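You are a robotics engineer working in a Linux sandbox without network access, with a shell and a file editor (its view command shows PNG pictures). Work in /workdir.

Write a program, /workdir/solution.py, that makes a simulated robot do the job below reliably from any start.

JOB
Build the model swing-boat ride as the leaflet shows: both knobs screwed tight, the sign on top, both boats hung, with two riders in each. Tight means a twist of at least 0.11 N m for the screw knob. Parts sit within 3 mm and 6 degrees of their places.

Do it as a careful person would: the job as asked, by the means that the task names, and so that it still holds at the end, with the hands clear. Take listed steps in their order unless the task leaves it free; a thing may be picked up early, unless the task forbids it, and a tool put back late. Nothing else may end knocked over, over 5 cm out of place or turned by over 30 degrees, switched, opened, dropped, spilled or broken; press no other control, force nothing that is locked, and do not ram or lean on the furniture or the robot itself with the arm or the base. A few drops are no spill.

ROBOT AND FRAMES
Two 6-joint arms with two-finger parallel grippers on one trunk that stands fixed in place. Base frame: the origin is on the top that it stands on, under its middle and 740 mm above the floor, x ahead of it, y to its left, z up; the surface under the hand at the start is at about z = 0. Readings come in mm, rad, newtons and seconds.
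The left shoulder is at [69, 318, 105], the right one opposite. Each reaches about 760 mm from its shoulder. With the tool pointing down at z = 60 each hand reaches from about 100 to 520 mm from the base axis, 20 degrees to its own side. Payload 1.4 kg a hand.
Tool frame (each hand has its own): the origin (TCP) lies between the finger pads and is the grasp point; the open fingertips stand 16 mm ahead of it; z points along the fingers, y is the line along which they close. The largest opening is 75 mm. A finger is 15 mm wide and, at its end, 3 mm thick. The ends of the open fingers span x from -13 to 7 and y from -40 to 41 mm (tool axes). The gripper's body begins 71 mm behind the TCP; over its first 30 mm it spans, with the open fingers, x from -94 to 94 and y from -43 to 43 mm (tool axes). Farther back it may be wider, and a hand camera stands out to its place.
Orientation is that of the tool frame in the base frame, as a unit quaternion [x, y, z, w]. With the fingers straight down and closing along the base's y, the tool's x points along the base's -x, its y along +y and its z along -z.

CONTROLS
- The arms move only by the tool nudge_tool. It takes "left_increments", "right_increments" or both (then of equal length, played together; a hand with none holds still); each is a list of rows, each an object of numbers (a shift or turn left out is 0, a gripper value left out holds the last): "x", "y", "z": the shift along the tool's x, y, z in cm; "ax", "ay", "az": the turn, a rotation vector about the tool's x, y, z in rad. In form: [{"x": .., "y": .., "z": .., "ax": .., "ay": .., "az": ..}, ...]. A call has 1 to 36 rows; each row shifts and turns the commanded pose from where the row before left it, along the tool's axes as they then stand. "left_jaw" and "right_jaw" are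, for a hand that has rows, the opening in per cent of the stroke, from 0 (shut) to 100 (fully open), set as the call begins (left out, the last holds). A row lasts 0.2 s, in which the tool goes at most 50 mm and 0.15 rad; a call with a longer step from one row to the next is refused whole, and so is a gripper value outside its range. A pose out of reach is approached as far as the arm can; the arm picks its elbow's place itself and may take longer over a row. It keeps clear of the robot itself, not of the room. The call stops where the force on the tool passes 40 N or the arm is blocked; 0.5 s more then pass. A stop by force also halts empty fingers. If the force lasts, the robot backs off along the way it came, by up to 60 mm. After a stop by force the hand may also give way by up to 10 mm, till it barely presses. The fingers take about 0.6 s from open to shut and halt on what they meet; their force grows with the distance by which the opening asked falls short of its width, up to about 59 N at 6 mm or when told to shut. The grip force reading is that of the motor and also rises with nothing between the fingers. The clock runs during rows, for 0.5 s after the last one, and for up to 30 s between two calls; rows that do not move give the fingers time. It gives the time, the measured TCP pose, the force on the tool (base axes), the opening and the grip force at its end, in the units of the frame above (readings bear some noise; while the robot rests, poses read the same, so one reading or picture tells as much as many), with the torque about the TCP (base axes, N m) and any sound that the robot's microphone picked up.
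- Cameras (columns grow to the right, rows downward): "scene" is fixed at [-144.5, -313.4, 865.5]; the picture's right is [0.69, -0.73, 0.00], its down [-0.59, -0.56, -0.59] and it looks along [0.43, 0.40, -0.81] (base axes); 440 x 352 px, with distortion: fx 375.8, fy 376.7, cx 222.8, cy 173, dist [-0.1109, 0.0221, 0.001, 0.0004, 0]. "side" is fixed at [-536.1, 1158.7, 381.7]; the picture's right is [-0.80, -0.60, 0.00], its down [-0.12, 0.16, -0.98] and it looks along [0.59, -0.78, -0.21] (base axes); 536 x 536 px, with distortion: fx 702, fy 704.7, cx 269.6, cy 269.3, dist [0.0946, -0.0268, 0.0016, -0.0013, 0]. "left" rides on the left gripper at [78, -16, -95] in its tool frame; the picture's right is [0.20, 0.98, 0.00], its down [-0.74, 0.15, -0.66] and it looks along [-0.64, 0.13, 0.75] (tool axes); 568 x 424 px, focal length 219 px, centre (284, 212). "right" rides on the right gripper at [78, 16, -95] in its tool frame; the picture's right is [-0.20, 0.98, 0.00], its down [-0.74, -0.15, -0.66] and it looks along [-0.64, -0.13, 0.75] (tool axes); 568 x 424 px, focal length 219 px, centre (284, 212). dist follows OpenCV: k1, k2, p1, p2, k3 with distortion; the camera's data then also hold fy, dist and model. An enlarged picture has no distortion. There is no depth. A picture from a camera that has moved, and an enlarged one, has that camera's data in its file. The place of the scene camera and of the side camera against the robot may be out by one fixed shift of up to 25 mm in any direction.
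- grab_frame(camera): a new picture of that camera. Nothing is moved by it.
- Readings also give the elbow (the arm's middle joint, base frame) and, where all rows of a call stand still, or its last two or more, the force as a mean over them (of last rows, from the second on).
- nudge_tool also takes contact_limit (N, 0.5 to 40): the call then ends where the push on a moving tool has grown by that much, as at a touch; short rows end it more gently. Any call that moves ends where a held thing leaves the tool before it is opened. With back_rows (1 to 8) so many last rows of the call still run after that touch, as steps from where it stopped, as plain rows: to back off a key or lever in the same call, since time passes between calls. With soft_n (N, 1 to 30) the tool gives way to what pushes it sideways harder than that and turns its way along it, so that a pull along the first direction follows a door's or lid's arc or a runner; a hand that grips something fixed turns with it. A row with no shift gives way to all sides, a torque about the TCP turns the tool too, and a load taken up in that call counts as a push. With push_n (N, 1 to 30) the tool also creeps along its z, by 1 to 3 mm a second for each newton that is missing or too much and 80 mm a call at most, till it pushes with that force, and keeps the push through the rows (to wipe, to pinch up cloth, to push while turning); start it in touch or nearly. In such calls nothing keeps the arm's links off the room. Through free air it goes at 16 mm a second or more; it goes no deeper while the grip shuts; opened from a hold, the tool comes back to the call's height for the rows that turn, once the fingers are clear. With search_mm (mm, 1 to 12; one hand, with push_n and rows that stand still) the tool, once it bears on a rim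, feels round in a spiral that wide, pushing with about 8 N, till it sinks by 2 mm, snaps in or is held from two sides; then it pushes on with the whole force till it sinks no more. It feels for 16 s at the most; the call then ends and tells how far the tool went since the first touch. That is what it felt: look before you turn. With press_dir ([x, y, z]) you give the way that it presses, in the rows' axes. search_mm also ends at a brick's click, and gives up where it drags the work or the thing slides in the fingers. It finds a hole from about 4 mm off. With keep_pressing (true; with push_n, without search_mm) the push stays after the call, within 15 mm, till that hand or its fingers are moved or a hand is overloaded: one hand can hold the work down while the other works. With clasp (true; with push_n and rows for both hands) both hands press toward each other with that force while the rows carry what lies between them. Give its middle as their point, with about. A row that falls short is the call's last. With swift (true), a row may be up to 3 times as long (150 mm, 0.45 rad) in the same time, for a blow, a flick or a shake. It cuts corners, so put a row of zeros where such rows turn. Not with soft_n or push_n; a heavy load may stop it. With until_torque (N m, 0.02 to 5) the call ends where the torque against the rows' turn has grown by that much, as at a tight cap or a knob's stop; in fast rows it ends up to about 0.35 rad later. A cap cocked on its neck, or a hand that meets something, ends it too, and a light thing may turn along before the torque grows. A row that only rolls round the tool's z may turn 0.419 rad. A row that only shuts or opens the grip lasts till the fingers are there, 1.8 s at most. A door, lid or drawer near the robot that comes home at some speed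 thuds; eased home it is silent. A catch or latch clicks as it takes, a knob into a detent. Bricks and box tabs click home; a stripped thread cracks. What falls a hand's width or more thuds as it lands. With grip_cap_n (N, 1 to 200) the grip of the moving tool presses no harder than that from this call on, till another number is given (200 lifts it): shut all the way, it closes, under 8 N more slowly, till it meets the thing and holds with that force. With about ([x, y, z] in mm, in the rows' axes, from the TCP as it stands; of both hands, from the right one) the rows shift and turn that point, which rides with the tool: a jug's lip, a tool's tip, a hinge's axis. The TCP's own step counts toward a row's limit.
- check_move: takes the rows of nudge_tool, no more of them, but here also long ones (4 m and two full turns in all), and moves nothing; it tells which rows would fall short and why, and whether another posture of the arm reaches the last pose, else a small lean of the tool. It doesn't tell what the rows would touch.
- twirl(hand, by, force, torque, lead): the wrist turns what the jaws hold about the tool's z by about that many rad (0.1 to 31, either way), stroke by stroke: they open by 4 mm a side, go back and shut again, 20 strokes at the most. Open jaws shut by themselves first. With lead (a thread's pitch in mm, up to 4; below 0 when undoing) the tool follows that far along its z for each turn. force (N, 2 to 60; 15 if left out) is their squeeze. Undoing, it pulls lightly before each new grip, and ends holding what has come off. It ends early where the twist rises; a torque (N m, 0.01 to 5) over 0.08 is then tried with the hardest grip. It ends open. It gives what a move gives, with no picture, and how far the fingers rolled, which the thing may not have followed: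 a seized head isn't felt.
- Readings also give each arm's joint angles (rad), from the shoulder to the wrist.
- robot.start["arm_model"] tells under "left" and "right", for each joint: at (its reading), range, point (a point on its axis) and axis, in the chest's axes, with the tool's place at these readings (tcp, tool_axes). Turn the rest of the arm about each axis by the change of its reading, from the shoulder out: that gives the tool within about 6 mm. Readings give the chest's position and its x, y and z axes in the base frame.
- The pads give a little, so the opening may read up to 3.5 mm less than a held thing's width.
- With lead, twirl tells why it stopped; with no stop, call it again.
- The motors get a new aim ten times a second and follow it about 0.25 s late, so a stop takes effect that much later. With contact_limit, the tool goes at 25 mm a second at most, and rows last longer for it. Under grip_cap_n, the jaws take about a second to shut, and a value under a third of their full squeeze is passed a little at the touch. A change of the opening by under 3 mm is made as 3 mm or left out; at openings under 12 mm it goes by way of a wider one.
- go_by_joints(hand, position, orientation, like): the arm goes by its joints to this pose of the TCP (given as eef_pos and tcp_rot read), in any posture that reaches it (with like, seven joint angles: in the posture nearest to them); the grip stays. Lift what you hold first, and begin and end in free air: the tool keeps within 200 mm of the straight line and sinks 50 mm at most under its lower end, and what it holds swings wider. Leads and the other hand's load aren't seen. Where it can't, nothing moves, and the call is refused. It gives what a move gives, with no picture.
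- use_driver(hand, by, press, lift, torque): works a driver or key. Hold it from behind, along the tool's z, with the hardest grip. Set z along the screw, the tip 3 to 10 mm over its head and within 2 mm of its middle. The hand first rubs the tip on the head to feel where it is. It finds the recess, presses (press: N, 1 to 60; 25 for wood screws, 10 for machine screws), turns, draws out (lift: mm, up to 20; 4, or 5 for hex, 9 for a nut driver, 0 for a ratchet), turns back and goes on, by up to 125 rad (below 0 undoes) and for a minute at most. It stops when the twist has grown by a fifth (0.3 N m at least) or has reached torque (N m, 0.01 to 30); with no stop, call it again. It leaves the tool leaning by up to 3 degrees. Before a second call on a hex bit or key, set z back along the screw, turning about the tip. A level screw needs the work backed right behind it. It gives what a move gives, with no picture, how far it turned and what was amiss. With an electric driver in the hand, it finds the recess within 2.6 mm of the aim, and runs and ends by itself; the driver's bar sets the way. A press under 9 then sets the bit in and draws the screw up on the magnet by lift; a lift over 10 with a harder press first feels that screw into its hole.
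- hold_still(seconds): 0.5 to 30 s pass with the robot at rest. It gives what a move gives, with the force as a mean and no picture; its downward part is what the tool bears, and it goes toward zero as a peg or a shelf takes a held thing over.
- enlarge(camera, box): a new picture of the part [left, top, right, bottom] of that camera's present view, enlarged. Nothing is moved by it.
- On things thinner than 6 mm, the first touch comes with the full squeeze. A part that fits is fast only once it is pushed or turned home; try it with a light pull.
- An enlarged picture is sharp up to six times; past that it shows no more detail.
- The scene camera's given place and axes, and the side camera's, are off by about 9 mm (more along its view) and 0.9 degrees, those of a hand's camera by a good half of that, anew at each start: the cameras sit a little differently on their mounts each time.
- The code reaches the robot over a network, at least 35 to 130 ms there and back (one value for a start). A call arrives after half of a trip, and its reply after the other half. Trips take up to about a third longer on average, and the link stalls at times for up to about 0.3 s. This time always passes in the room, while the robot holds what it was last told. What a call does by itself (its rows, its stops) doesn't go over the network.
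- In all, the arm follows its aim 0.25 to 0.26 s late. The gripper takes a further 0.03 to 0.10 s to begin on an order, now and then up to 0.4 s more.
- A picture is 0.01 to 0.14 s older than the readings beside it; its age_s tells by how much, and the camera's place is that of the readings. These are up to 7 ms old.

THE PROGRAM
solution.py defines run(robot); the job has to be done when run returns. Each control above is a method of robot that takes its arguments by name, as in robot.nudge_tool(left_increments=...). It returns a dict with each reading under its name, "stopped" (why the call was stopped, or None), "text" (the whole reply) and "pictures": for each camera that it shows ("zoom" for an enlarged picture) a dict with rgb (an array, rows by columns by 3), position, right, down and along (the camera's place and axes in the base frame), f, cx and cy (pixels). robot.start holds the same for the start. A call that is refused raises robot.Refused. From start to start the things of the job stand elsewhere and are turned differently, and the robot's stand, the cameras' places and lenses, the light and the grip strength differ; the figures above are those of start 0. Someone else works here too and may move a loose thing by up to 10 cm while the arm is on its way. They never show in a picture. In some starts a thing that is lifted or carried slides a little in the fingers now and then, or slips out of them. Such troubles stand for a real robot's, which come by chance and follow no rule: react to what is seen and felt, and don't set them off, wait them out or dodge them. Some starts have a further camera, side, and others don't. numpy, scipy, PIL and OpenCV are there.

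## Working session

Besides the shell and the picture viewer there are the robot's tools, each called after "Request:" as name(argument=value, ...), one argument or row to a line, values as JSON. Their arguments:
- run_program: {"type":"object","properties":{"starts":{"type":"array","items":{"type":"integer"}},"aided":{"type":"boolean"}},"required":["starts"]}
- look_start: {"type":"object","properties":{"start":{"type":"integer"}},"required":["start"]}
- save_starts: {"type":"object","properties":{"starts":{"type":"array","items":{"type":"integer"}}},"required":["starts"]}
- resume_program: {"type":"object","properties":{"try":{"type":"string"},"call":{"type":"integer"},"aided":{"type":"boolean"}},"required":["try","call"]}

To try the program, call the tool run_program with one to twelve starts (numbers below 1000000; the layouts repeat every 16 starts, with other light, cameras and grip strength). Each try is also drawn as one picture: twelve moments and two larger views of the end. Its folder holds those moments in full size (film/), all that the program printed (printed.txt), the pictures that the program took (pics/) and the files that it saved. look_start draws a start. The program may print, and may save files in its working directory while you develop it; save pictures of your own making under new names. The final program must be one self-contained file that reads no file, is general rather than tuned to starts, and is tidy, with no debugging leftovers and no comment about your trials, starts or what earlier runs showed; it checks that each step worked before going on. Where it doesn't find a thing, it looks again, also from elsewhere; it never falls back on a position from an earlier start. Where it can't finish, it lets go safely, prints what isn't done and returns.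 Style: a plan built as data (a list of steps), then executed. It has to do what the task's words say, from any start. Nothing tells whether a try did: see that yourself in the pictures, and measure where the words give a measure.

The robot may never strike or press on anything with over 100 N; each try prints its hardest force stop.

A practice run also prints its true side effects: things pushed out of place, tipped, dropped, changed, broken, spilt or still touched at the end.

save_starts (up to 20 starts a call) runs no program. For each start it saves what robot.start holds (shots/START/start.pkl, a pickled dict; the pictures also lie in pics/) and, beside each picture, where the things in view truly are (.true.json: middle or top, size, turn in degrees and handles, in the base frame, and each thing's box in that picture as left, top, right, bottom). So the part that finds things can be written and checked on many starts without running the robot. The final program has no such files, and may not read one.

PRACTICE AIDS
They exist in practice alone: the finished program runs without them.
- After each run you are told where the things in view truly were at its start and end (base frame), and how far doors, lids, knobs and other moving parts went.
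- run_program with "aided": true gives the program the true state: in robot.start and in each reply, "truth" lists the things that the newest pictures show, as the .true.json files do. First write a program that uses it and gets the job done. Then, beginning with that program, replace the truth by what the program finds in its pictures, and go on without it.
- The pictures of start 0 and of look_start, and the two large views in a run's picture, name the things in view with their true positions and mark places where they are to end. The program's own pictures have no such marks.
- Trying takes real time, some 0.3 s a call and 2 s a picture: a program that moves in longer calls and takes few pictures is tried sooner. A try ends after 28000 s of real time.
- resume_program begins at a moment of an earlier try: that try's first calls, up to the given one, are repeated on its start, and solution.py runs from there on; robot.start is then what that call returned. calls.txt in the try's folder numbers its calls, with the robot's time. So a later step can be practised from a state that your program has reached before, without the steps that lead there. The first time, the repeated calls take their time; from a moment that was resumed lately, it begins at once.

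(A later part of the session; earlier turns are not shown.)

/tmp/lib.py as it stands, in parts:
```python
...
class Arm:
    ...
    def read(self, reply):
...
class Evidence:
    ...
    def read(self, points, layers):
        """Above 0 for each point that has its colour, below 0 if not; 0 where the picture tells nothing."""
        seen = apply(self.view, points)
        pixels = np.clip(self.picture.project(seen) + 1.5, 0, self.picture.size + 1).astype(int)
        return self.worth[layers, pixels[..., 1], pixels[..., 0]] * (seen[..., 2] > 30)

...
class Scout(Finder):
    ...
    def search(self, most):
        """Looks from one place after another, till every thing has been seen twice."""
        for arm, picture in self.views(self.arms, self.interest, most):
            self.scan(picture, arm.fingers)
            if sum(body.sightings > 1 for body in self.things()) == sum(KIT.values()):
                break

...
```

```bash
cd /workdir/dev; cat p9a_build.py p9b_run.py
```

```text
# ---------------------------------------------------------------- fitting the parts

class Fitter(Handler):
    """Each routine begins with the part held over its place and ends with the fingers open round it."""

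    def offset(self, thing, place, point=(0, 0, 0)):
        """How far a point of a thing is from where it belongs, in the place's axes."""
        return apply(inverse(place()) @ thing.pose, point) - point

    def best_way(self, arm, ways, poses):
        """The way for which these poses of the held thing leave the hand the most room."""
        space = self.space(arm, [arm.held])

        def worth(way):
            merit = space.merit([T @ inverse(arm.held.local) for T in poses(way)], [arm.width] * 2, 0.4)
            return -np.inf if merit is None else merit

        return max(ways, key=worth)

    def tuck(self, arm, place, half, depth, tilt, roll):
        """Feeds a tenon into its slot: a tilted corner finds the slot's walls, then the part is set upright."""
        def at(along, across, height, part=1.0, way=None):
            u, w = way or best
            corner = half[0] * u + half[1] * w - depth * Z
            leaning = turn(np.cross(Z, u * tilt + w * roll) * np.radians(part))
            return place() @ pose(corner + along * u + across * w + (depth + height) * Z, leaning) @ shift(*-corner)

        thing, (length, width) = arm.held, half[2]
        best = self.best_way(arm, [(s * length, t * width) for s in SIDES for t in SIDES],
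                             lambda way: [at(-5, -3, 4, way=way), at(3, 2.5, -4.5, way=way)])
        corner = half[0] * best[0] + half[1] * best[1] - depth * Z
        sunk = lambda: depth - self.offset(thing, place, corner)[2]
        for dip in (1.8, 2.6, 1.2, 3.4, 2.2, 1.5):
            self.carry(arm, at(-5, -3, 4))
            self.watch(place()[:3, 3], half[0] + 22, 0.3)
            self.settle(arm, at(-5, -3, 2.5), corner, (1.3, 1.3, 0.6))
            self.lean_to(arm, at(-5, -3, -dip), at(-3, 3.5, -dip - 0.5), at(3, 2.5, -4.5), pace=1.5)
            if sunk() > 1.2:
                self.lean_to(arm, at(3, 0.5, -5, 0), at(2, 0, -9, 0))
                if sunk() < 6.5:
                    self.stir(arm, at(1.5, 0, -9, 0), 0.5, 1.5, 1.8)
            if sunk() > 5.5:
                self.lean_to(arm, place())
                self.stir(arm, place(), 1.5, 1, 1)
                self.watch(place()[:3, 3], half[0] + 22, 1)
                if self.offset(thing, place)[2] < 2.5:
                    return self.let_go(arm, self.base, place(), spread(1, 1, 1.5, 1, 1, 1))
            self.glide(arm, shift(z=max(0.0, sunk()) + 4) @ arm.pose, 3, False)
        raise Setback(f"the {thing.kind} does not go into its slot")

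    def fit_frame(self, arm, place, _):
        self.tuck(arm, place, (30, 6, (Y, X)), TENON_DEPTH, 6, 7)

    def fit_sign(self, arm, place, _):
        self.tuck(arm, place, (12, 3, (X, Y)), TAB_DEPTH, 9, 9)

    def fit_beam(self, arm, place, base):
        """Lowers the beam's two holes over the frames' studs."""
        at = lambda height: place() @ shift(z=height)
        height = lambda: self.offset(arm.held, place)[2]
        for _ in range(6):
            self.carry(arm, at(26))
            self.watch(place()[:3, 3], 110, 0.3)
            self.settle(arm, at(23.5), np.zeros(3), (0.8, 1.2, 0.3))
            self.lean_to(arm, at(16), pace=1.5)
            if height() > 18.3:
                self.stir(arm, at(16), 0, 2, 1)
            if height() < 18.3:
                self.lean_to(arm, at(0))
                self.stir(arm, at(0), 1.5, 1, 0.5)
                self.watch(place()[:3, 3], 110, 1)
                if height() < 2.5:
                    return self.let_go(arm, base, place(), spread(1, 1, 1.5, 1, 1, 1))
            self.glide(arm, shift(z=26 - height()) @ arm.pose, 3, False)
        raise Setback("the beam does not go over the studs")

    def fit_knob(self, arm, place, base):
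        """Sets the knob on its stud, where the thread takes it up."""
        at = lambda height: place() @ shift(z=height)
        knob = arm.held
        for _ in range(8):
            self.carry(arm, at(12))
            self.watch(place()[:3, 3] + 10 * Z, 28)
            self.settle(arm, at(11), np.zeros(3), (0.4, 1, 5), 8)
            self.lean_to(arm, at(8), pace=1)
            self.stir(arm, at(7.5), 2.5, 0.8, 0)
            self.watch(place()[:3, 3] + 10 * Z, 28, 0.2)
            height = self.offset(knob, place)[2]
            if height < 7.6:
                return self.let_go(arm, base, at(height), spread(0.5, 0.5, 0.5, 0.3, 0.3))
        raise Setback("the knob does not take the thread")

    def fit_boat(self, arm, place, base):
        """Brings the hook in over the bar from behind and lowers it between the collars."""
        for behind, above, pace in ((28, 17, 10), (0, 16, 5)):
            self.carry(arm, place() @ shift(0, behind, above), pace)
            self.watch(apply(place(), PIVOT * Z), 45)
            self.settle(arm, place() @ shift(0, behind, above), PIVOT * Z, (1.5, 2, 2))
        self.hang(arm, place)

    def hang(self, arm, place):
        self.settle(arm, place() @ shift(z=4), PIVOT * Z, (0.7, 1.5, 1.5))
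        self.lean_to(arm, place() @ shift(z=-0.7))
        self.watch(apply(place(), PIVOT * Z), 45, 0.3)
        boat = arm.held
        self.let_go(arm, self.base, place() @ shift(self.offset(boat, place, PIVOT * Z)[0]), spread(1, 0.5, 0.5, 0, 0.5, 1))
        self.swung(boat)

    def swung(self, boat, amount=1.0):
        boat.loosen(spread(0.3, 0.1, 0.1, 3, 0.7, 1) * amount, boat.pose @ shift(z=PIVOT))

    def fit_rider(self, arm, place, boat):
        """Slips the tilted rider's low edge into the seat and sets it upright; the hanging boat follows."""
        def at(ahead, height, part=1.0, way=None):
            u = best if way is None else way
            leaning = turn(np.cross(Z, u) * np.radians(12 * part))
            return place() @ pose(ahead * u + (SEAT_DEPTH + height) * Z, leaning) @ shift(*-8.8 * u)

        rider, seat = arm.held, lambda: apply(place(), SEAT_DEPTH * Z)
        best = self.best_way(arm, [unit(np.r_[way, 0]) for way in circle(1, 12)],
                             lambda way: [at(4, 5, way=way), at(10, -3.5, way=way)])
        for _ in range(8):
            self.carry(arm, at(4.5, 5), 10)
            self.swung(boat)
            self.watch(seat(), 30)
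            self.settle(arm, at(4.5, 2.2), 8.8 * best, (0.6, 0.8, 5), 6)
            self.lean_to(arm, at(5, -1), at(10, -3.5), pace=1.5)
            self.lean_to(arm, at(10, -4.5, 0.5), at(9.5, -7, 0), pace=1.5)
            self.swung(boat, 2)
            self.watch(seat(), 30, 0.3)
            off = self.offset(rider, place)
            if off[2] < SEAT_DEPTH - 3.8 and np.linalg.norm(off[:2]) < 3.5:
                self.let_go(arm, boat, place(), spread(0.7, 0.7, 3, 1.5, 1.5))
                return self.swung(boat, 2)
            self.glide(arm, shift(z=SEAT_DEPTH - off[2] + 5) @ arm.pose, 3, False)
        raise Setback("the rider does not go into its seat")


class Screwing:
    """Turns a knob down its stud stroke by stroke, with a grip so light that it slips once the knob is seated.

    A firm grip then turns it on till the base begins to follow on the table, which takes some 0.24 N m,
    or till the soft wrist lags so far behind its aim that the twist is as great.
    """
    LIGHT_GRIP, STEP, LAG_LIMIT = 15, 5, 1.9

    def __init__(self, hands, arm, knob, place):
        self.hands, self.arm, self.knob, self.place = hands, arm, knob, place
        self.grip, self.first, self.last = self.widest_sweep()
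        self.angle = self.first

    def widest_sweep(self):
        """The grip that can turn the knob the farthest at a time, with the first and last angle of a stroke."""
        place, (hold,), sweeps = self.place(), HOLDS["knob"], []
        ends = self.hands.ends(self.arm, self.knob, [place, place @ shift(z=hold.hover)])
        for azimuth, tilt in ends:
            keys = [((azimuth - turned) % 360, tilt) for turned in range(0, 131, 10)]
            merits = [ends[key] for key in itertools.takewhile(ends.__contains__, keys)]
            sweeps.append((len(merits) + min(merits) + np.mean(merits) - abs(tilt - 15) / 15, azimuth, tilt, len(merits) - 1))
        _, azimuth, tilt, steps = max(sweeps, default=(0, 0, 0, 0))
        if steps < 3:
            raise Setback("the hand has no room to turn the knob")
        return Grip(hold, 0, tilt), azimuth, azimuth - 10 * steps

    @property
    def height(self):
        return apply(inverse(self.place()), self.knob.pose[:3, 3])[2]

    def at(self, angle, up=0.0):
        return self.place() @ shift(z=self.height + up) @ spin(Z, angle) @ self.grip.pose

    def sweep(self, end, gripping):
        """Turns the hand about the knob's axis; gives how far (degrees) it stays behind."""
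        angles = np.linspace(self.angle, end, int(abs(end - self.angle) / 13) + 2)[1:]
        postures = [self.arm.joints_near(self.at(angle, -1.5 * gripping)) for angle in angles]
        self.angle = end
        self.hands.follow(self.arm, postures, 26, not gripping)
        return np.degrees(gap(self.at(end), self.arm.pose)[5])

    def aim(self, up=0.0):
        """Sees how high the knob stands, and centres the open fingers on it."""
        hands, arm = self.hands, self.arm
        self.knob.put(hands.base, self.place() @ shift(z=self.height), spread(0.4, 0.4, 0.4, 0.3, 0.3))
        hands.base.loosen(STANDING * 0.5)
        hands.look([arm], self.place()[:3, 3] + 10 * Z, 28)
        if np.linalg.norm(gap(arm.pose, self.at(self.angle, up))[:3]) > 1.5:
            hands.glide(arm, self.at(self.angle, up))

    def facing(self):
        """Sees how the base is turned (rad)."""
        self.hands.base.loosen(spread(1, 1, 0.05, 0.02, 0.02, 3), self.place())
        self.hands.study([self.hands.view(arm) for arm in self.hands.arms])
        return np.radians(heading(self.place()))

    @contextlib.contextmanager
    def stroke(self, force):
        """Within this, the fingers hold the knob at the beginning of a stroke."""
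        hands, arm = self.hands, self.arm
        if self.angle != self.first:
            self.sweep(self.first, False)
        self.aim()
        try:
            hands.jaw(arm, 0, force)
            if arm.width < self.grip.width - 4:
                raise Setback("the knob is not on its stud")
            yield
        finally:
            hands.send(arm, [arm.q])
            hands.jaw(arm, self.grip.release)

    def resists(self):
        """Turns in short steps; tells whether the knob is tight before the stroke ends."""
        lags, facing = [0, 0], self.facing()
        while self.angle > self.last:
            lags = lags[-2:] + [self.sweep(self.angle - self.STEP, True)]
            before, facing = facing, self.facing()
            self.hands.trace(self.height, lags[-1], np.degrees(wrap(before - facing)))
            if np.median(lags) > self.LAG_LIMIT or np.degrees(wrap(before - facing)) > 0.4 * self.STEP:
                return True
        return False

    def run(self):
        hands, arm, hover = self.hands, self.arm, self.grip.hover
        poses = [self.at(angle, up) for angle in range(self.last, self.first + 1, 10) for up in (0, hover)]
        hands.make_way(arm, poses)
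        hands.jaw(arm, self.grip.release)
        hands.travel(arm, self.at(self.angle, hover))
        hands.post(poses, self.place()[:3, 3], 60)
        hands.check(arm, hands.base, hands.base.pose)
        for up in (hover / 2, 0):
            self.aim(up)
        for _ in range(0, int(360 * self.height / PITCH), self.first - self.last):
            with self.stroke(self.LIGHT_GRIP):
                hands.trace(self.height, self.sweep(self.last, True))
        if self.height > 2:
            raise Setback("the knob does not go down its thread")
        for _ in range(0, 720, self.first - self.last):
            with self.stroke(FULL_GRIP):
                if self.resists():
                    break
        else:
            raise Setback("the knob does not get tight")
        self.knob.put(hands.base, self.place(), spread(0.3, 0.3, 0.15, 0.2, 0.2))
        hands.glide(arm, self.at(self.angle, hover))


# ---------------------------------------------------------------- the plan

# Kind: the shifts from its place that the part passes (the last is where it is brought first),
# the height over its origin and the radius of the spot where it meets the model, and its play when it is let go.
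Way = collections.namedtuple("Way", "stations height radius play", defaults=[(0, 0, 0)])
WAYS = {
    "frame": Way([(0, 0, 0), (0, 0, 30)], 0, 52),
    "beam": Way([(0, 0, 0), (0, 0, 33)], 0, 115),
    "knob": Way([(0, 0, 0), (0, 0, 22)], 5, 30, (0, 0, 6.5)),
    "sign": Way([(0, 0, 0), (0, 0, 23)], 5, 40),
    "boat": Way([(0, 0, 0), (0, 0, 17), (0, 35, 17), (0, 70, 17)], PIVOT, 45, (4.5, 0, 0)),
    "rider": Way([(0, 0, SEAT_DEPTH - 6), (0, 0, SEAT_DEPTH + 15)], SEAT_DEPTH, 30),
}
Step = collections.namedtuple("Step", "action name kind place on", defaults=(None, None, "base"))
KNOBS = {"right knob": shift(SLOT_X, 0, BEAM_AXIS + BEAM_HALF), "left knob": shift(-SLOT_X, 0, BEAM_AXIS + BEAM_HALF)}
BOATS = {"right boat": shift(HANGER_X, 0, BEAM_AXIS - PIVOT), "left boat": shift(-HANGER_X, 0, BEAM_AXIS - PIVOT)}
PLAN = [
    Step("face", "base"),
    Step("mount", "right A-frame", "frame", shift(SLOT_X, 0, BASE_TOP)),
    Step("mount", "left A-frame", "frame", shift(-SLOT_X, 0, BASE_TOP)),
    Step("mount", "cross beam", "beam", shift(z=BEAM_AXIS)),
    *(Step(action, knob, "knob", place) for knob, place in KNOBS.items() for action in ("mount", "tighten")),
    Step("mount", "sign", "sign", shift(z=BEAM_AXIS + BEAM_HALF)),
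    *(Step("mount", boat, "boat", place) for boat, place in BOATS.items()),
    *(Step("mount", f"{seat} rider of the {boat}", "rider", shift(0, side * SEAT_Y, DECK - SEAT_DEPTH), boat)
      for boat in BOATS for seat, side in (("far", 1), ("near", -1))),
    *(Step("centre", boat, "boat", place) for boat, place in BOATS.items()),
]
ATTEMPTS = 5


class Builder(Fitter):
    """Carries out the plan's steps."""

    def __init__(self, robot):
        super().__init__(robot)
        self.fitted = {"base": self.base}

    def awkwardness(self, T):
        """How ill a pose of the base suits the left arm, which needs it at half its reach and turned aslant."""
        out = T[:2, 3] - self.left.kin.points[0, :2]
        aslant = np.degrees(wrap(np.radians(heading(T) + 90) - np.arctan2(out[1], out[0])))
        return ((np.linalg.norm(out) - 280) / 45) ** 2 + ((aslant - 54) / 6) ** 2

    def face(self, _):
        """Slides the base round on the table till the left hand can get at every place on it."""
        arm, base = self.left, self.base
        for _ in range(3):
            start = base.pose
            cost = lambda T: self.awkwardness(T) + np.linalg.norm(gap(start, T) * [1, 1, 0, 0, 0, 40]) / 70
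            others = [(body.shape, body.pose) for body in self.things() if body is not base] + self.fixtures[1:]
            clearance = lambda T: min(apart(*other, base.shape, T, 20) for other in others)
            least = min(5.0, clearance(start))
            goals = sorted((shift(*spot, 0) @ start @ spin(Z, turned)
                            for spot in grid(8, [(-96, 97)] * 2) for turned in range(-60, 101, 4)), key=cost)
            for goal in itertools.takewhile(lambda T: cost(T) < cost(start) - 0.5, goals):
                if clearance(goal) > 12 and all(clearance(between(start, goal, k / 5)) >= least for k in range(1, 5)):
                    grip = self.best_grip(base, "base", [between(start, goal, k / 3) for k in range(4)])
                    if grip:
                        self.drag(grip, goal)
                        break
            else:
                return

    def best_grip(self, thing, kind, poses):
        """The grip that leaves the open left hand the most room with the thing at all these poses; None if none does."""
        space, rated = self.space(self.left, [thing], True), {}
        for grip in grips_for(kind):
            passed = [shift(z=grip.hover) @ poses[0], *poses]
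            merit = space.merit([T @ grip.pose for T in passed], [grip.opening] * len(passed), 1.0)
            if merit is not None:
                rated[grip] = merit + grip.merit
        return max(rated, key=rated.get, default=None)

    def drag(self, grip, goal):
        arm, base = self.left, self.base
        self.make_way(arm, [goal @ grip.pose])
        self.grasp(arm, base, grip)
        self.lean_to(arm, *(shift(z=1) @ between(base.pose, goal, k / 8) for k in range(1, 9)), pace=10)
        self.let_go(arm, None, upright(base.pose, 0), spread(4, 4, 0.05, 0.02, 0.02, 4))
        arm.forget(0.3)
        self.look([arm], apply(base.pose, grip.point), 40)
        self.glide(arm, shift(z=grip.hover) @ base.pose @ grip.pose)
        base.loosen(STANDING * 2)
        self.scan(self.view(arm))

    def mount(self, step):
        """Fetches a part, fits it, and sees that it sits in its place."""
        arm, parent, way = self.left, self.fitted[step.on], WAYS[step.kind]
        stations = lambda: [parent.pose @ step.place @ shift(*offset) for offset in way.stations]
        spot = lambda: apply(parent.pose @ step.place, way.height * Z)
        if not arm.held:
            self.fetch(step.kind, stations())
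        thing, turned = arm.held, self.turned(arm, stations())
        place = lambda: parent.pose @ step.place @ turned
        poses = [T @ turned @ inverse(thing.local) for T in stations()]
        self.make_way(arm, poses)
        self.travel(arm, poses[-1])
        self.post(poses, spot(), way.radius)
        thing.loosen(SLID, arm.pose)
        if parent.kind == "boat":
            self.swung(parent)
        self.check(arm, self.base, self.base.pose)
        self.watch(spot(), way.radius + 15, slide=SLID)
        getattr(self, "fit_" + step.kind)(arm, place, parent)
        self.withdraw(arm)
        self.accept(thing, place, way)
        self.fitted[step.name] = thing

    def accept(self, thing, place, way):
        """Looks at a part that has been let go; unless it sits right, it counts as loose again."""
        point, play = way.height * Z, np.array(way.play)
        for shaken in (0.3, 2):
            match = self.watch(apply(place(), point), way.radius + 25, shaken).get(thing, 0)
            off = self.offset(thing, place, point)
            within = np.clip(off, -play, play)
            if match > SEEN and np.linalg.norm(off - within) < 2.8:
                if thing.kind != "boat":
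                    thing.put(thing.parent, place() @ shift(*within), spread(0.3, 0.3, 0.15, 0.2, 0.2, 0.3))
                return
            self.scan(self.view(self.left))
            thing.loosen(spread(1, 1, 1, 1, 1, 1))
        thing.put(None, thing.pose, spread(1, 1, 1, 1, 1, 1))
        thing.found = match > SEEN
        raise Setback(f"the {thing.kind} does not sit in its place")

    def tighten(self, step):
        Screwing(self, self.left, self.fitted[step.name], lambda: self.base.pose @ step.place).run()

    def centre(self, step):
        """Sees that a boat hangs midway between its collars, and sets it there if not."""
        arm, boat = self.left, self.fitted[step.name]
        place = lambda: self.base.pose @ step.place
        pivot = lambda: apply(place(), PIVOT * Z)
        if not arm.held:
            self.post([arm.pose], pivot(), 45)
            self.swung(boat)
            boat.loosen(spread(x=2))
            self.watch(pivot(), 70, 0.3)
            if abs(self.offset(boat, place, boat.shape.middle)[0]) < 1.8:
                return
            grip = self.best_grip(boat, "hung boat", [boat.pose, place()])
            if grip is None:
                raise Setback("the hand has no room at the hook")
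            self.grasp(arm, boat, grip)
        self.post([arm.pose], pivot(), 45)
        self.watch(pivot(), 45)
        self.hang(arm, place)
        self.withdraw(arm)
        self.watch(pivot(), 70, 0.3)
        if abs(self.offset(boat, place, boat.shape.middle)[0]) > 2.2:
            raise Setback("the boat does not stay midway between its collars")

    def recover(self, keep):
        """Gets the hands clear after a setback; only the left one may keep what it holds, and only if told to."""
        for arm in self.arms:
            with contextlib.suppress(Setback):
                thing = arm.held
                if thing is self.base or thing and arm.width < arm.grip.width - 4.5:
                    self.let_go(arm, None, upright(thing.pose, 0), STANDING * 4)
                    thing.found = thing is self.base
                if self.space(arm).room(arm.q, arm.width, 10) < 10:
                    self.withdraw(arm)
                if arm.held and not (keep and arm is self.left):
                    self.put_down(arm)

    def execute(self, plan):
        """Gives the steps that are not done."""
        for index, step in enumerate(plan):
            for attempt in range(ATTEMPTS):
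                try:
                    if self.missing() and not self.left.held:
                        self.search(8)
                    getattr(self, step.action)(step)
                    break
                except Setback as setback:
                    print(f"{step.name}: {setback}")
                    self.recover(attempt not in (1, ATTEMPTS - 1))
            else:
                return plan[index:]
        return []
```

```bash
cd /workdir/dev; cat devlib.py; cat ld.py; cat x22.py; cat g.py; ls /workdir; ls /workdir/tries 2>/dev/null | tail -20
```

```text
# ================= dev
import pickle,sys,types,os,time
np.set_printoptions(precision=2,suppress=True,linewidth=200)
NAMES={'ride base':('base',0),'a-frame':('frame',20),'cross beam':('beam',34),'swing boat':('boat',20),'rider doll':('rider',20),'ride sign':('sign',20),'screw knob':('knob',20),'frame board':('board',0),'boat board':('board',0)}
class Spy:
    Refused=None;log=None
    def __init__(s,r,n=0): s.r=r;s.n=n;s.start=r.start;s.Refused=r.Refused;s.truth=r.start.get('truth');s.last=s.start0=r.start
    def __getattr__(s,k):
        f=getattr(s.r,k)
        def g(**kw):
            s.n+=1;r=f(**kw)
            if s.log is not None: s.log.append((k,kw,r))
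            if r.get('truth'): s.truth=r['truth']
            if 'time' in r: s.last=r
            for key in r:
                if 'sound' in key or 'reach' in key or 'heard' in key: print('   #',s.n,key,r[key])
            if r.get('stopped'): print('   #',s.n,'STOPPED',r['stopped'])
            return r
        return g
def _mod():
    m=sys.modules.get(__name__) or types.ModuleType(__name__)
    for k,v in list(globals().items()):
        if isinstance(v,type) and v.__module__==__name__: setattr(m,k,v)
    sys.modules[__name__]=m
def checkpoint(B,tag):
    _mod();r=B.robot;B.robot=None;last=getattr(B,'last',None);B.last=None;B.last_scene=None
    pickle.dump((B,r.n),open(f'ck_{r.n}_{tag}.pkl','wb'));B.robot=r;B.last=last
def restore(robot,path):
    _mod();B,n=pickle.load(open(path,'rb'));B.robot=Spy(robot,n);B.__class__=Dev
    return B
def overlay(pic,scene,scale=1):
    im=(pic.rgb*255).clip(0,255).astype(np.uint8).copy()
    for sh,T in scene:
        P=apply(T,sh.points[outline(pic,sh,T,scene,300)[0]])
        for q in pic.project(P): cv2.circle(im,tuple((q*16).round().clip(-1e6,1e6).astype(int).tolist()),10,(0,255,255) if sh.solids[0].colour!='green' else (255,0,255),-1,cv2.LINE_AA,4)
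    return im
def snap(B,arm,tag,pictures=None):
    for k,p in enumerate(B.last): cv2.imwrite(f'd{B.robot.n:04d}_{k}_{tag}.jpg',overlay(p,B.last_scene[k])[...,::-1],[1,70])
def fmt(e): return f'{e[:3]} {np.degrees(e[3:])}'
def mt(m): return ' '.join(f'{b.kind}:{v:.2f}' for b,v in m.items())
def truth(B,name): return [(t['centre'],t.get('yaw'),t.get('tilt')) for t in B.robot.truth if t['name']==name]
def true_things(st):
    tr={t['name']:t for t in st};T=lambda t:shift(*t['centre'][:2])@spin(Z,t['yaw']);FB,BB=T(tr['frame board']),T(tr['boat board'])
    L=[('board',FB),('board',BB),('base',T(tr['ride base']))]+[('frame',FB@shift(x,75,20)) for x in(70,-30)]+[('knob',FB@shift(x,-40,20)) for x in(70,-30)]+[('beam',FB@shift(0,-110,34))]
    return L+[('boat',BB@shift(x,70,20)) for x in(-70,30)]+[('rider',BB@shift(x,-100,20)) for x in(-85,-30,25,80)]+[('sign',BB@shift(0,-35,20))]
def aligned(B,TT):
    if not B.things('base'): return TT
    P=B.things('base')[0].pose;T=[T for k,T in TT if k=='base'][0]
    if abs(wrap(np.radians(heading(P)-heading(T))))>1.6: P=P@spin(Z,180)
    return [(k,P@inverse(T)@x) for k,x in TT]
def err(kind,P,TT):
    T=min((T for k,T in TT if k==kind),key=lambda T:np.linalg.norm(T[:3,3]-P[:3,3]));a=heading(P)-heading(T)
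    return '(%d,%d)'%(round(np.linalg.norm(T[:3,3]-P[:3,3])),0 if kind in('knob','rider') else round((a+180)%360-180 if kind=='boat' else (a+90)%180-90))
def note(*a): open('notes.txt','a').write(' '.join(map(str,a))+'\n')
def rel(thing,G): return fmt(gap(np.eye(4),inverse(G)@thing.pose))
def peek(B,arm,point,radius,tag):
    B.last=[B.zoom(arm.name,point,radius)];B.last_scene=[B.world.scene(arm.camera.pose)];snap(B,arm,tag)
def side(B,point,half=45,cam='side'):
    d=B.robot.start0['pictures'][cam];p=apply(inverse(camera_pose(d)),point);c=p[:2]/p[2]*d['f']+[d['cx'],d['cy']]
    r=B.robot.enlarge(camera=cam,box=[int(v) for v in np.r_[c-half,c+half]]);cv2.imwrite(f'd{B.robot.n:04d}_1_{cam}.jpg',r['pictures']['zoom']['rgb'][...,::-1])
import sys,types,pickle,glob,os
_src=''.join(open(f).read() for f in sorted(glob.glob('/workdir/dev/p[0-9]*_*.py'),key=lambda f:os.path.basename(f).split('_')[0]))+open('/workdir/dev/devlib.py').read()
open('/tmp/lib.py','w').write(_src)
m=types.ModuleType('<run_path>');sys.modules['<run_path>']=m;exec(compile(_src,'/tmp/lib.py','exec'),m.__dict__)
globals().update({k:v for k,v in m.__dict__.items() if not k.startswith('__')})
def ck(p): return pickle.load(open(glob.glob('/workdir/runs/'+p)[0],'rb'))[0]
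def run(robot):
    import glob
    B=restore(robot,glob.glob('/workdir/runs/048_start4/ck_*_12.pkl')[0]);L,R=B.arms
    for a in B.arms: a.read(robot.start);a.command=a.aim=a.q
    a,ra=L.balls(L.q);b,rb=R.balls(R.q);D=np.linalg.norm(a[:,None]-b,axis=2)-ra[:,None]-rb
    for k in np.argsort(D.ravel())[:5]: print(np.unravel_index(k,D.shape),D.ravel()[k])
    print(L.q,R.q,L.pose,R.pose,a[-4:],b[-4:],sep='\n');pickle.dump((L.q,R.q),open('q.pkl','wb'))
    robot.grab_frame(camera='scene')
import sys,glob,numpy as np;sys.path.insert(0,'/workdir/dev');import lp
from PIL import Image
fs=[f for a in sys.argv[3:] for f in sorted(glob.glob(a))]
ims=[np.array(Image.open(f).convert('RGB')) for f in fs]
lp.grid(ims,int(sys.argv[1]),float(sys.argv[2]),[f.split('/')[-1] for f in fs])
__pycache__
dev
dev_bak1
dev_bak2
dev_bak3
pics
runs
shots
solution.py
start0
```

```bash
cd /workdir/runs; ls | tail -30; sed -n 1,200p 048_start7/notes.txt | awk 'NR>=1' | grep -n "" | sed -n 25,110p | cut -c1-190
```

```text
040_start7
040_start8
041_start0
041_start11
041_start15
041_start2
042_start1
042_start13
042_start2
042_start5
043_start1
043_start13
043_start2
043_start5
044_start5
045_start2
046_start1
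046_start12
046_start13
046_start2
047_start2
048_start0
048_start15
048_start3
048_start4
048_start6
048_start7
048_start8
048_start9
049_start4
25:  width 27.1
26:    65 boa99 fra*81 fra91 bea59 kno84 kno82 true-est [-1.9 -1.3  0.5] tilt 0
27:    70 bas100 boa93 fra*81 boa75 boa85 sig67 true-est [ 0.1  0.2 -0.2] tilt 0
28:    73 bas27 boa96 boa52 fra*79 fra96 bea100 boa43 rid21 rid17 rid5 sig25 true-est [-2.5 -0.   1. ] tilt 0
29:    77 bas33 boa96 fra*78 boa75 boa85 sig89 true-est [-1.6  0.4  1. ] tilt 9
30:      off 80 [-3.2  0.7 12.5]
31:      off 81 [-6.3 -2.3 12.6]
32:      off 82 [-8.5 -4.8 13.6]
33:      off 82 [-8.5 -4.8 13.6]
34:    86 bas82 boa95 fra*74 true-est [-0.2  0.8  0.1] tilt 11
35:      off 92 [-0.6 -0.   9.4]
36:      off 93 [-0.8 -0.1  5.6]
37:      off 93 [-0.8 -0.1  5.6]
38:    98 bas70 boa97 fra*68 boa64 boa74 sig63 true-est [-2.1  0.6  0.9] tilt 1
39:      off 98 [-1.5 -1.2 -0.9]
40:    104 bas40 boa88 fra91 boa73 boa82 sig77 boa100 
41:      off 104 [-1.7 -0.7 -1.4]
42:  accept 104 0.91 true-est [-0.1  1.1  0. ] tilt 0
43:STEP left A-frame 104 159
44:  grasp 104 left frame [412. 609.  20.] 180 40 27
45:    108 boa98 fra96 bea78 kno97 
46:    109 boa42 fra99 
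47:    111 fra99 
48:    114 boa99 fra85 bea71 kno97 
49:  width 27.1
50:    118 boa99 fra*82 bea74 kno79 true-est [-1.9 -1.5  0. ] tilt 0
51:    124 bas99 boa100 boa96 fra88 fra*77 boa61 boa55 rid95 rid92 rid93 rid81 sig89 true-est [-0.1 -0.5  0.3] tilt 0
52:    127 bas98 boa89 boa98 fra75 fra*85 bea61 boa90 boa69 kno66 kno55 rid73 rid67 rid62 rid68 sig91 true-est [ 0.1 -0.4 -0.1] tilt 0
53:    131 bas98 boa67 boa95 fra84 fra*78 boa64 boa68 rid94 rid93 rid81 rid96 sig86 kno77 true-est [-0.1 -0.5  0.1] tilt 9
54:      off 133 [-4.4 -2.2 11.9]
55:      off 134 [-11.6  -5.2  14. ]
56:      off 135 [-14.6  -4.4  13.7]
57:      off 135 [-14.6  -4.4  13.7]
58:    139 bas81 fra*28 boa25 kno30 true-est [-6.7 -1.9  0.3] tilt 16
59:      off 141 [-1.   3.1 10.6]
60:      off 142 [-8.6 -1.8 11.8]
61:      off 143 [-8.2 -2.5 11.1]
62:      off 143 [-8.2 -2.5 11.1]
63:    147 bas78 fra*18 boa7 kno45 true-est [-15.6  -2.5   1.9] tilt 24
64:      off 149 [-2.3  2.   9.3]
65:      off 150 [ 2.9 -0.7  3.2]
66:      off 150 [ 2.9 -0.7  3.2]
67:    155 bas86 boa73 boa97 fra86 fra*28 boa54 boa54 rid83 rid91 rid64 rid90 sig89 kno0 true-est [-16.2  -2.8   1. ] tilt 18
68:      off 155 [ 3.2 -3.2 -1.9]
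69:    161 bas90 boa77 boa97 fra84 fra2 boa49 boa62 rid93 rid92 rid88 rid88 sig86 bea68 kno91 kno71 
70:      off 161 [-0.2  0.7 -0.4]
71:    162 bas100 boa97 boa95 fra90 fra2 boa54 boa63 rid96 rid86 rid88 rid88 sig87 
72:    164 bas88 boa97 fra83 fra2 boa41 boa67 boa58 bea69 kno25 kno67 
73:      off 164 [-0.3  1.  -0.2]
74:    165 bas99 boa98 boa95 fra90 fra2 boa54 boa63 rid93 rid89 rid83 rid88 sig90 
75:  accept 165 0.02 true-est [  8.7   0.1 -64.6] tilt 90
76:  RECOVER 165
77:    168 bas70 boa100 fra65 bea67 kno86 
78:    171 bas78 boa99 boa95 fra71 bea61 boa53 boa79 kno77 kno77 
79:    174 bas66 boa82 boa94 bea61 boa85 boa75 kno75 kno76 rid74 rid70 rid77 rid68 sig94 
80:    177 bas68 boa65 boa89 bea59 boa78 boa71 kno83 kno67 rid67 rid76 rid63 rid63 sig86 
81:    180 bas74 boa100 boa98 fra81 bea75 boa98 kno90 kno92 
82:    183 boa99 boa100 
83:    186 bas85 boa69 boa99 fra93 bea58 boa87 boa92 kno82 kno60 rid67 rid77 rid67 rid67 sig93 
84:    189 bas100 boa77 bea67 kno85 kno86 
85:  RECOVER 189
86:    192 bas70 boa100 fra68 bea74 kno73 
87:    195 bas77 boa96 boa100 bea100 boa83 boa84 kno72 kno100 rid67 rid61 rid85 rid81 sig95 
88:    198 bas73 boa100 boa96 fra85 bea68 boa95 kno93 kno88 
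89:    201 bas74 boa84 boa97 bea57 boa87 boa76 kno88 kno59 rid58 rid68 rid68 rid60 sig94 
90:    204 boa99 boa92 
91:    207 bas47 boa97 fra38 bea29 kno81 kno78 
92:    210 bas92 boa92 boa94 fra90 boa89 boa96 rid72 rid62 rid68 rid71 sig57 
93:    213 bas99 boa100 fra78 boa82 boa79 rid79 rid64 rid93 rid89 sig94 
94:  RECOVER 213
95:    216 bas70 boa100 fra69 bea66 kno75 
96:    219 bas77 boa88 boa98 fra80 bea64 boa87 boa84 kno79 kno72 rid64 rid62 sig100 
97:    222 bas61 boa82 boa97 bea55 boa84 boa75 kno78 kno59 rid64 rid70 rid72 rid56 sig98 
98:    225 bas74 boa100 boa99 fra84 bea73 boa93 kno92 kno89 
99:    228 bas74 boa98 boa97 fra70 boa79 boa71 rid67 rid80 rid69 rid67 sig86 
100:    231 bas85 boa71 boa100 fra97 bea54 boa90 boa80 kno83 kno63 rid71 rid69 rid68 rid74 sig90 
101:    234  
102:    237 bas50 boa100 bea30 kno57 kno81 
103:  RECOVER 237
104:    240 bas67 boa100 fra67 bea70 kno86 
105:    243 bas77 boa94 boa100 bea97 boa85 boa97 kno80 kno100 rid61 rid75 rid85 rid77 sig97 
106:    246 bas76 boa100 boa96 fra84 bea69 boa89 kno91 kno91 
107:    249 bas76 boa84 boa96 bea65 boa88 boa80 kno74 kno74 rid68 rid71 rid78 rid60 sig92 
108:    252 boa100 boa89 
109:    255 bas48 boa99 bea29 kno63 kno87 
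110:    258 bas92 boa88 boa91 fra79 boa89 boa95 rid71 rid75 rid67 rid64 sig66 
```

```bash
cd /workdir/runs; for d in 046_* 048_*; do echo "== $d"; awk '/^STEP/{p=($0~/A-frame|sign/); if(p) print $0} p&&/off /{printf "%s ", $0} p&&/accept/{print ""; print $0}' $d/notes.txt | sed 's/  */ /g' | head -12 | cut -c1-330; done
```

```text
== 046_start1
STEP right A-frame 99 142
 off 146 [-0.2 -0.6 8.8] off 147 [-0.7 -0.2 4.1] off 147 [-0.7 -0.2 4.1] off 152 [0. 0.4 0.1] off 158 [-0.1 0.5 0. ] 
 accept 158 0.7 true-est [-0.2 -0.1 -0. ] tilt 0
STEP left A-frame 158 186
 off 188 [-0.4 -0.5 9.9] off 189 [-0.4 -0.6 5.9] off 189 [-0.4 -0.6 5.9] off 194 [-0.3 0.2 -0.1] off 200 [-0. 0.4 -0.2] 
 accept 200 0.84 true-est [ 0.2 1.5 -0. ] tilt 0
STEP sign 794 773
 off 824 [ 1. -0.2 5.9] off 825 [ 1.3 -0. 1.8] off 825 [ 1.3 -0. 1.8] off 830 [-0.1 0.2 1. ] off 836 [-0.1 1.1 0.8] 
 accept 836 0.68 true-est [-0.2 1.4 -0.5] tilt 0
== 046_start12
STEP right A-frame 74 123
 off 101 [-0.5 -0.3 9.3] off 102 [-0.4 1.1 7.1] off 102 [-0.4 1.1 7.1] off 107 [-0.9 0.5 -0.2] off 113 [-0.5 0.4 -0. ] 
 accept 113 0.87 true-est [ 0.3 0.7 -0. ] tilt 0
STEP left A-frame 113 154
 off 143 [ 0.4 -0.2 9.1] off 144 [ 0.5 -1.8 3.5] off 144 [ 0.5 -1.8 3.5] off 149 [ 1.2 -0.6 -0.3] off 155 [ 1. -0.5 -0.3] 
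 accept 155 0.88 true-est [-0.3 -0.7 -0. ] tilt 0
STEP sign 724 736
 off 754 [-0.3 -2.7 8.2] off 755 [ 0.2 -2. 4. ] off 755 [ 0.2 -2. 4. ] off 760 [-0.3 0.2 0.7] off 766 [-0.5 -0.4 0.7] 
 accept 766 0.83 true-est [-1. 0.3 -0.5] tilt 0
== 046_start13
STEP right A-frame 46 79
 off 77 [-4.1 -0.5 10.8] off 78 [-1.6 -0.2 4. ] off 78 [-1.6 -0.2 4. ] off 83 [-0.6 0.3 -0.2] off 89 [-0.6 0.4 -0.2] 
 accept 89 0.77 true-est [ 0.3 -0.2 -0. ] tilt 0
STEP left A-frame 89 115
 off 114 [-0.6 -0.8 10.4] off 115 [-0.4 0.8 4.8] off 115 [-0.4 0.8 4.8] off 120 [-0.3 0.6 -0.7] off 126 [-0.2 0.6 -0.5] 
 accept 126 0.89 true-est [ 0.5 -0.3 0. ] tilt 0
STEP sign 667 666
 off 696 [ 0.2 -0.3 8.7] off 697 [0.7 0.5 5.1] off 698 [-0. 0.3 1.7] off 703 [-0.1 0.7 0.9] off 709 [0. 0.7 1.1] 
 accept 709 0.72 true-est [-0.5 1.3 -0.5] tilt 0
== 046_start2
STEP right A-frame 62 89
 off 91 [ 0.5 -0.3 8.6] off 92 [-0.1 0.3 8.8] off 93 [-0. -0.8 4.2] off 98 [-0.2 -1. -0.1] off 104 [-0. -0.7 -0. ] 
 accept 104 0.9 true-est [ 0.6 -1.2 0. ] tilt 0
STEP left A-frame 104 124
 off 133 [ 0.5 1.3 11.2] off 134 [-0.6 0.2 5.3] off 134 [-0.6 0.2 5.3] off 139 [ 0.3 -0.5 -0.2] off 145 [ 0. -0.4 0. ] 
 accept 145 0.75 true-est [ 0.4 1. -0. ] tilt 0
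STEP sign 627 632
 off 660 [-0.4 -1.6 9. ] off 661 [ 0.3 -0.9 2.4] off 661 [ 0.3 -0.9 2.4] off 666 [0.2 0.2 0.6] off 672 [0.2 0.1 0.5] 
 accept 672 0.87 true-est [ 1.1 0.9 -0.5] tilt 0
== 048_start0
STEP right A-frame 68 149
 off 96 [-0.7 -0.5 9.8] off 97 [-0.6 -0.5 3.3] off 97 [-0.6 -0.5 3.3] off 102 [-0.4 -0. 0.2] off 108 [-0.5 0.3 -0. ] 
 accept 108 0.92 true-est [ 0.9 -0.2 0. ] tilt 0
STEP left A-frame 108 183
 off 135 [-3.1 0.1 9.9] off 136 [-1.5 -1.4 6.1] off 136 [-1.5 -1.4 6.1] off 141 [-0.4 -0.3 0. ] off 147 [-0.2 -0.3 0.1] 
 accept 147 0.84 true-est [0.4 0.8 0. ] tilt 0
STEP sign 625 707
 off 659 [0.4 1. 8.8] off 660 [0.8 0.6 5. ] off 661 [0.5 0.6 1.3] off 666 [ 0.2 0.2 -0.6] off 672 [ 0.7 0.3 -0.7] 
 accept 672 0.95 true-est [ 0.1 1. -0.5] tilt 0
== 048_start15
STEP right A-frame 45 117
 off 76 [-0.8 -0.5 10.5] off 77 [0. 0.5 9. ] off 78 [ 0.4 -1. 3.2] off 83 [-1.1 0.1 -0.4] off 89 [-0.7 0.1 -0.3] 
 accept 89 0.84 true-est [ 0.4 -0.4 0. ] tilt 0
STEP left A-frame 89 154
 off 119 [ 0.1 1.7 11. ] off 120 [-0.6 0.1 4.6] off 120 [-0.6 0.1 4.6] off 125 [-0.1 0.2 -0.2] off 131 [-0.2 0.2 -0.1] 
 accept 131 0.93 true-est [0.5 0.3 0. ] tilt 0
STEP sign 602 682
 off 633 [-0.7 -0.9 8.7] off 634 [0.1 0.4 2.6] off 634 [0.1 0.4 2.6] off 639 [0.7 0.5 0.4] off 645 [0.7 0.5 0.4] 
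 accept 645 0.84 true-est [ 1. -0. -0.5] tilt 0
== 048_start3
STEP right A-frame 50 123
 off 78 [ 0.1 -0.7 10.1] off 79 [ 0.8 -0.2 7.4] off 79 [ 0.8 -0.2 7.4] off 84 [ 0.4 -0.7 0.3] off 90 [ 0.3 -0.8 0.4] 
 accept 90 0.83 true-est [-0.3 -0.8 0. ] tilt 0
STEP left A-frame 90 154
 off 121 [-0.2 0.3 10.7] off 122 [-0.6 -0.2 5.5] off 122 [-0.6 -0.2 5.5] off 127 [ 1.1 -0.6 -0.3] off 133 [ 0.8 0. -0.3] 
 accept 133 0.8 true-est [0.7 1.7 0. ] tilt 0
STEP sign 606 679
 off 636 [-1.3 -0.1 6. ] off 637 [-0.8 0.4 1.7] off 637 [-0.8 0.4 1.7] off 642 [1.2 0.3 0. ] off 648 [ 1. 1.1 -0.3] 
 accept 648 0.66 true-est [-0. 0. -0.5] tilt 0
== 048_start4
STEP right A-frame 43 111
 off 73 [-1.8 1.8 11.9] off 74 [ 0. 1.1 10.1] off 75 [0. 0.6 4.2] off 80 [-0.7 1. 0.1] off 86 [-0.4 0.7 0.1] 
 accept 86 0.78 true-est [-0.3 1.4 0. ] tilt 0
STEP left A-frame 86 147
 off 117 [-2.7 0.7 10.4] off 118 [-1.4 -0.4 5.5] off 118 [-1.4 -0.4 5.5] off 123 [-0.3 -0. 0.2] off 129 [-0.1 0.1 -0. ] 
 accept 129 0.97 true-est [-0.2 -0.1 0. ] tilt 0
STEP sign 620 708
 off 650 [-0.3 -1. 8. ] off 651 [ 0.1 -0.6 3.5] off 651 [ 0.1 -0.6 3.5] off 656 [-0.2 0.2 0.9] off 662 [-0.2 0.3 0.8] 
 accept 662 0.84 true-est [ 0.3 0.9 -0.5] tilt 0
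== 048_start6
STEP right A-frame 49 129
 off 81 [-0.7 0.3 10.4] off 82 [-0.3 1.7 5.4] off 82 [-0.3 1.7 5.4] off 87 [-0.9 0.9 -0.1] off 93 [-0.6 0.7 -0.2] 
 accept 93 0.86 true-est [0.4 0. 0. ] tilt 0
STEP left A-frame 93 166
 off 127 [-3.2 -1. 13.2] off 127 [-3.2 -1. 13.2] off 127 [-3.2 -1. 13.2] off 132 [-0.1 1. 12.1] off 133 [ 1.6 -0.6 6.8] off 133 [ 1.6 -0.6 6.8] off 138 [ 0.4 -0.7 0.8] off 144 [ 0.4 -0.3 -0.1] 
 accept 144 0.96 true-est [-0.2 1. 0. ] tilt 0
STEP sign 622 704
 off 654 [-0.8 0.2 8.1] off 655 [-0.8 0.4 3.2] off 655 [-0.8 0.4 3.2] off 660 [0.2 0.7 0.4] off 666 [0.4 0.5 0.4] 
 accept 666 0.84 true-est [ 1.1 0.9 -0.5] tilt 0
== 048_start7
STEP right A-frame 50 111
 off 80 [-3.2 0.7 12.5] off 81 [-6.3 -2.3 12.6] off 82 [-8.5 -4.8 13.6] off 82 [-8.5 -4.8 13.6] off 92 [-0.6 -0. 9.4] off 93 [-0.8 -0.1 5.6] off 93 [-0.8 -0.1 5.6] off 98 [-1.5 -1.2 -0.9] off 104 [-1.7 -0.7 -1.4] 
 accept 104 0.91 true-est [-0.1 1.1 0. ] tilt 0
STEP left A-frame 104 159
 off 133 [-4.4 -2.2 11.9] off 134 [-11.6 -5.2 14. ] off 135 [-14.6 -4.4 13.7] off 135 [-14.6 -4.4 13.7] off 141 [-1. 3.1 10.6] off 142 [-8.6 -1.8 11.8] off 143 [-8.2 -2.5 11.1] off 143 [-8.2 -2.5 11.1] off 149 [-2.3 2. 9.3] off 150 [ 2.9 -0.7 3.2] off 150 [ 2.9 -0.7 3.2] off 155 [ 3.2 -3.2 -1.9] off 161 [-0.2 0.7 -0.4] off 164 [
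 accept 165 0.02 true-est [ 8.7 0.1 -64.6] tilt 90
== 048_start8
STEP right A-frame 44 117
 off 73 [ 0.2 0.3 10.1] off 74 [-0.8 -0.4 4. ] off 74 [-0.8 -0.4 4. ] off 79 [ 0. -0.3 0.1] off 85 [-0. -0.2 0.1] 
 accept 85 0.87 true-est [-0.3 1.4 0. ] tilt 0
STEP left A-frame 85 150
 off 115 [-0.7 -0.1 11. ] off 116 [ 0.5 -1.3 7.3] off 116 [ 0.5 -1.3 7.3] off 121 [-0. -0.6 0. ] off 127 [ 0.1 -0.2 -0. ] 
 accept 127 0.83 true-est [-0.2 -0.1 0. ] tilt 0
STEP sign 605 688
 off 639 [ 1.7 -1.6 10.7] off 639 [ 1.7 -1.6 10.7] off 639 [ 1.7 -1.6 10.7] off 644 [-0.4 -0.2 9.2] off 645 [-0.4 0.4 4.4] off 645 [-0.4 0.4 4.4] off 650 [-0.2 0.1 0.3] off 656 [-0.3 -0.1 0.4] 
 accept 656 0.77 true-est [-0.9 0.3 -0.5] tilt 0
== 048_start9
STEP right A-frame 49 128
 off 81 [-0.6 -0. 8.8] off 82 [ 0.2 -0. 5.6] off 82 [ 0.2 -0. 5.6] off 87 [-0.7 0.4 -0.3] off 93 [-0.3 1.1 -0.6] 
 accept 93 0.77 true-est [-0.1 -0. 0. ] tilt 0
STEP left A-frame 93 160
 off 122 [-0.9 -0. 10.1] off 123 [-0.6 -1.1 3.7] off 123 [-0.6 -1.1 3.7] off 128 [-0.5 0. -0. ] off 134 [ 0.1 0.1 -0.2] 
 accept 134 0.88 true-est [0.1 0. 0. ] tilt 0
STEP sign 607 714
 off 636 [ 1.1 -1.4 7.1] off 637 [0.6 0.4 3.8] off 637 [0.6 0.4 3.8] off 642 [0. 0.3 0.8] off 648 [0.1 0.1 1. ] 
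 accept 648 0.85 true-est [ 0. 0. -0.5] tilt 0
```

```bash
cd /workdir/runs; for d in 046_* 048_*; do python3 - "$d" <<'E'
import re,sys
d=sys.argv[1]
for l in open(d+'/notes.txt'):
    m=re.search(r'(\w{3})\*(\d+)',l)
    if m and int(m.group(2))<42 and m.group(1)!='bas': print(d,l.split()[0],m.group(0),l[l.find('true-est'):].strip())
E
done
```

```text
046_start1 987 rid*34 true-est [-0.1  1.5 -1.2] tilt 3
046_start1 1108 rid*39 true-est [ 0.3 -0.6  0.4] tilt 3
046_start12 971 rid*10 true-est [-0.8  0.1  0.8] tilt 2
046_start12 978 rid*34 true-est [ 0.2 -0.1 -1.1] tilt 12
046_start12 986 rid*40 true-est [-0.4 -0.9 -2.7] tilt 1
046_start12 991 rid*9 true-est [ 0.4 -1.5 -2. ] tilt 10
046_start12 1002 rid*39 true-est [ 0.4 -1.  -2.8] tilt 1
046_start12 1007 rid*4 true-est [ 0.  -0.3 -2.1] tilt 11
046_start12 1024 rid*17 true-est [-0.9 -1.  -2.1] tilt 10
046_start13 877 rid*38 true-est [-0.5 -1.  -1.5] tilt 9
046_start2 764 boa*36 true-est [-0.2  1.2  0.1] tilt 1
046_start2 766 boa*34 true-est [0.4 1.5 0.1] tilt 1
048_start0 884 rid*38 true-est [-0.1 -0.7  1.3] tilt 0
048_start0 898 rid*32 true-est [-0.5  0.9 -1.1] tilt 3
048_start0 968 rid*28 true-est [ 0.7  1.4 -1.8] tilt 1
048_start15 744 boa*39 true-est [0.1 0.2 0.3] tilt 0
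048_start15 847 rid*27 true-est [ 0.8 -0.4 -1.2] tilt 12
048_start15 992 rid*32 true-est [ 0.3  0.3 -1.4] tilt 2
048_start3 716 boa*34 true-est [ 0.3 -0.  -0.1] tilt 1
048_start3 723 boa*35 true-est [-0.2 -0.6 -0.4] tilt 1
048_start3 854 rid*40 true-est [ 0.2 -1.1  1.3] tilt 1
048_start3 868 rid*38 true-est [-0.1 -0.5 -1.7] tilt 3
048_start4 732 boa*40 true-est [-1.3  0.  -0.2] tilt 1
048_start4 859 rid*22 true-est [ 0.3  0.5 -1.9] tilt 12
048_start6 865 rid*20 true-est [-0.3 -0.4 -1. ] tilt 12
048_start7 139 fra*28 true-est [-6.7 -1.9  0.3] tilt 16
048_start7 147 fra*18 true-est [-15.6  -2.5   1.9] tilt 24
048_start7 155 fra*28 true-est [-16.2  -2.8   1. ] tilt 18
048_start8 778 rid*36 true-est [-0.5 -0.6  0.8] tilt 1
```

```bash
cd /workdir/runs; for d in 046_* 048_*; do python3 - "$d" <<'E'
import re,sys
d=sys.argv[1];L=open(d+'/notes.txt').read().split('\n');step='';out=[]
for i,l in enumerate(L):
    if l.startswith('STEP'): step=l
    if l.startswith('  grasp'):
        kind=l.split()[3][:3]
        ms=[[int(v) for v in re.findall(kind+r'(\d+)',x)] for x in L[i+1:i+4]]
        out.append(f"{kind}{max(ms[0],default=-1)}")
print(d,' '.join(out))
E
done; grep -h -o "bas[0-9]*" 046_*/notes.txt 048_*/notes.txt | sed 's/bas//' | sort -n | awk '{a[int($1/10)]++} END{for(k=0;k<=10;k++) print k*10, a[k]}'
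```

```text
046_start1 bas98 fra75 fra87 bea82 kno93 kno98 sig72 boa98 boa98 boa98 rid92 rid92 rid86 rid85
046_start12 bas100 fra75 fra96 bea82 kno94 kno97 sig78 boa96 boa100 boa100 boa93 rid88 rid74 rid90 rid83 rid88 rid75
046_start13 bas98 fra85 fra93 bea73 kno97 kno92 sig85 boa98 boa99 rid89 rid90 rid85 rid84 boa98
046_start2 bas99 fra89 fra84 bea58 kno93 kno88 sig74 boa47 boa97 boa100 boa100 boa100 rid64 rid91 rid80 rid88 rid86 rid81 rid77
048_start0 bas0 bas100 fra96 fra85 bea83 kno97 kno97 sig78 boa98 boa87 rid90 rid89 rid86 rid79 rid89
048_start15 bas100 fra93 fra88 bea83 kno93 kno97 sig82 boa63 boa100 boa100 rid70 rid84 rid92 rid79 rid87 rid80
048_start3 bas99 fra83 fra98 bea80 kno96 kno97 sig80 boa95 boa38 rid84 rid86 rid84 rid66 rid79
048_start4 bas99 fra81 fra90 bea86 kno100 kno97 sig75 boa98 boa100 rid92 rid89 rid91 rid66 boa99
048_start6 bas99 fra84 fra97 bea73 kno97 kno97 sig83 boa98 boa100 boa100 rid91 rid59 rid91 rid88 rid85 rid68
048_start7 bas100 fra94 fra96
048_start8 bas85 fra98 fra84 bea81 kno97 kno95 sig84 boa98 boa100 rid85 rid84 rid80 rid55
048_start9 bas99 fra81 fra96 bea75 kno100 kno98 sig81 boa96 boa100 rid94 rid86 rid69 rid85 rid85
0 39
10 1
20 7
30 8
40 8
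50 16
60 29
70 71
80 186
90 809
100 191
```

```bash
cd /workdir/runs; cat 049_start4/printed.txt; cat 048_start4/printed.txt | cut -c1-400
```

```text
(np.int64(17), np.int64(18)) 46.03784376601911
(np.int64(17), np.int64(17)) 53.64615844102485
(np.int64(16), np.int64(17)) 70.20769232573713
(np.int64(15), np.int64(17)) 74.13982058085654
(np.int64(14), np.int64(17)) 84.55561482354508
[ 0.96 -0.04  1.91  1.26  1.66 -1.68]
[ 0.85 -0.27  1.83  1.05  1.61  0.06]
[[  0.86   0.51   0.07 294.61]
 [  0.5   -0.86   0.11 129.6 ]
 [  0.12  -0.06  -0.99 115.99]
 [  0.     0.     0.     1.  ]]
[[ -0.61  -0.71   0.35 264.84]
 [ -0.61   0.71   0.35 -94.23]
 [ -0.5    0.    -0.87 189.58]
 [  0.     0.     0.     1.  ]]
[[212.98  85.77 263.24]
 [218.45  88.64 193.51]
 [254.59 108.68 134.93]
 [330.7  151.51 237.02]]
[[ 218.02 -119.52  343.43]
 [ 243.26  -94.86  282.97]
 [ 243.49  -94.85  211.28]
 [ 150.57 -186.19  244.06]]
   # 832 left hand out of reach, approached as far as the arm can row 1 (row 1: the arm would meet the other arm; short by 8.0 mm and 0.017 rad)
near rider of the right boat: the left arm stopped: out of reach
   recover at 832
   # 833 left hand out of reach, approached as far as the arm can row 1 (row 1: the arm would meet the other arm; short by 7.0 mm and 0.017 rad)
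   # 845 left hand out of reach, approached as far as the arm can row 1 (row 1: the arm would meet the other arm; short by 6.0 mm and 0.035 rad)
near rider of the right boat: the left arm stopped: out of reach
   recover at 845
   # 846 left hand out of reach, approached as far as the arm can row 1 (row 1: the arm would meet the other arm; short by 7.0 mm and 0.017 rad)
DONE [] 1009 calls 1086 s
```

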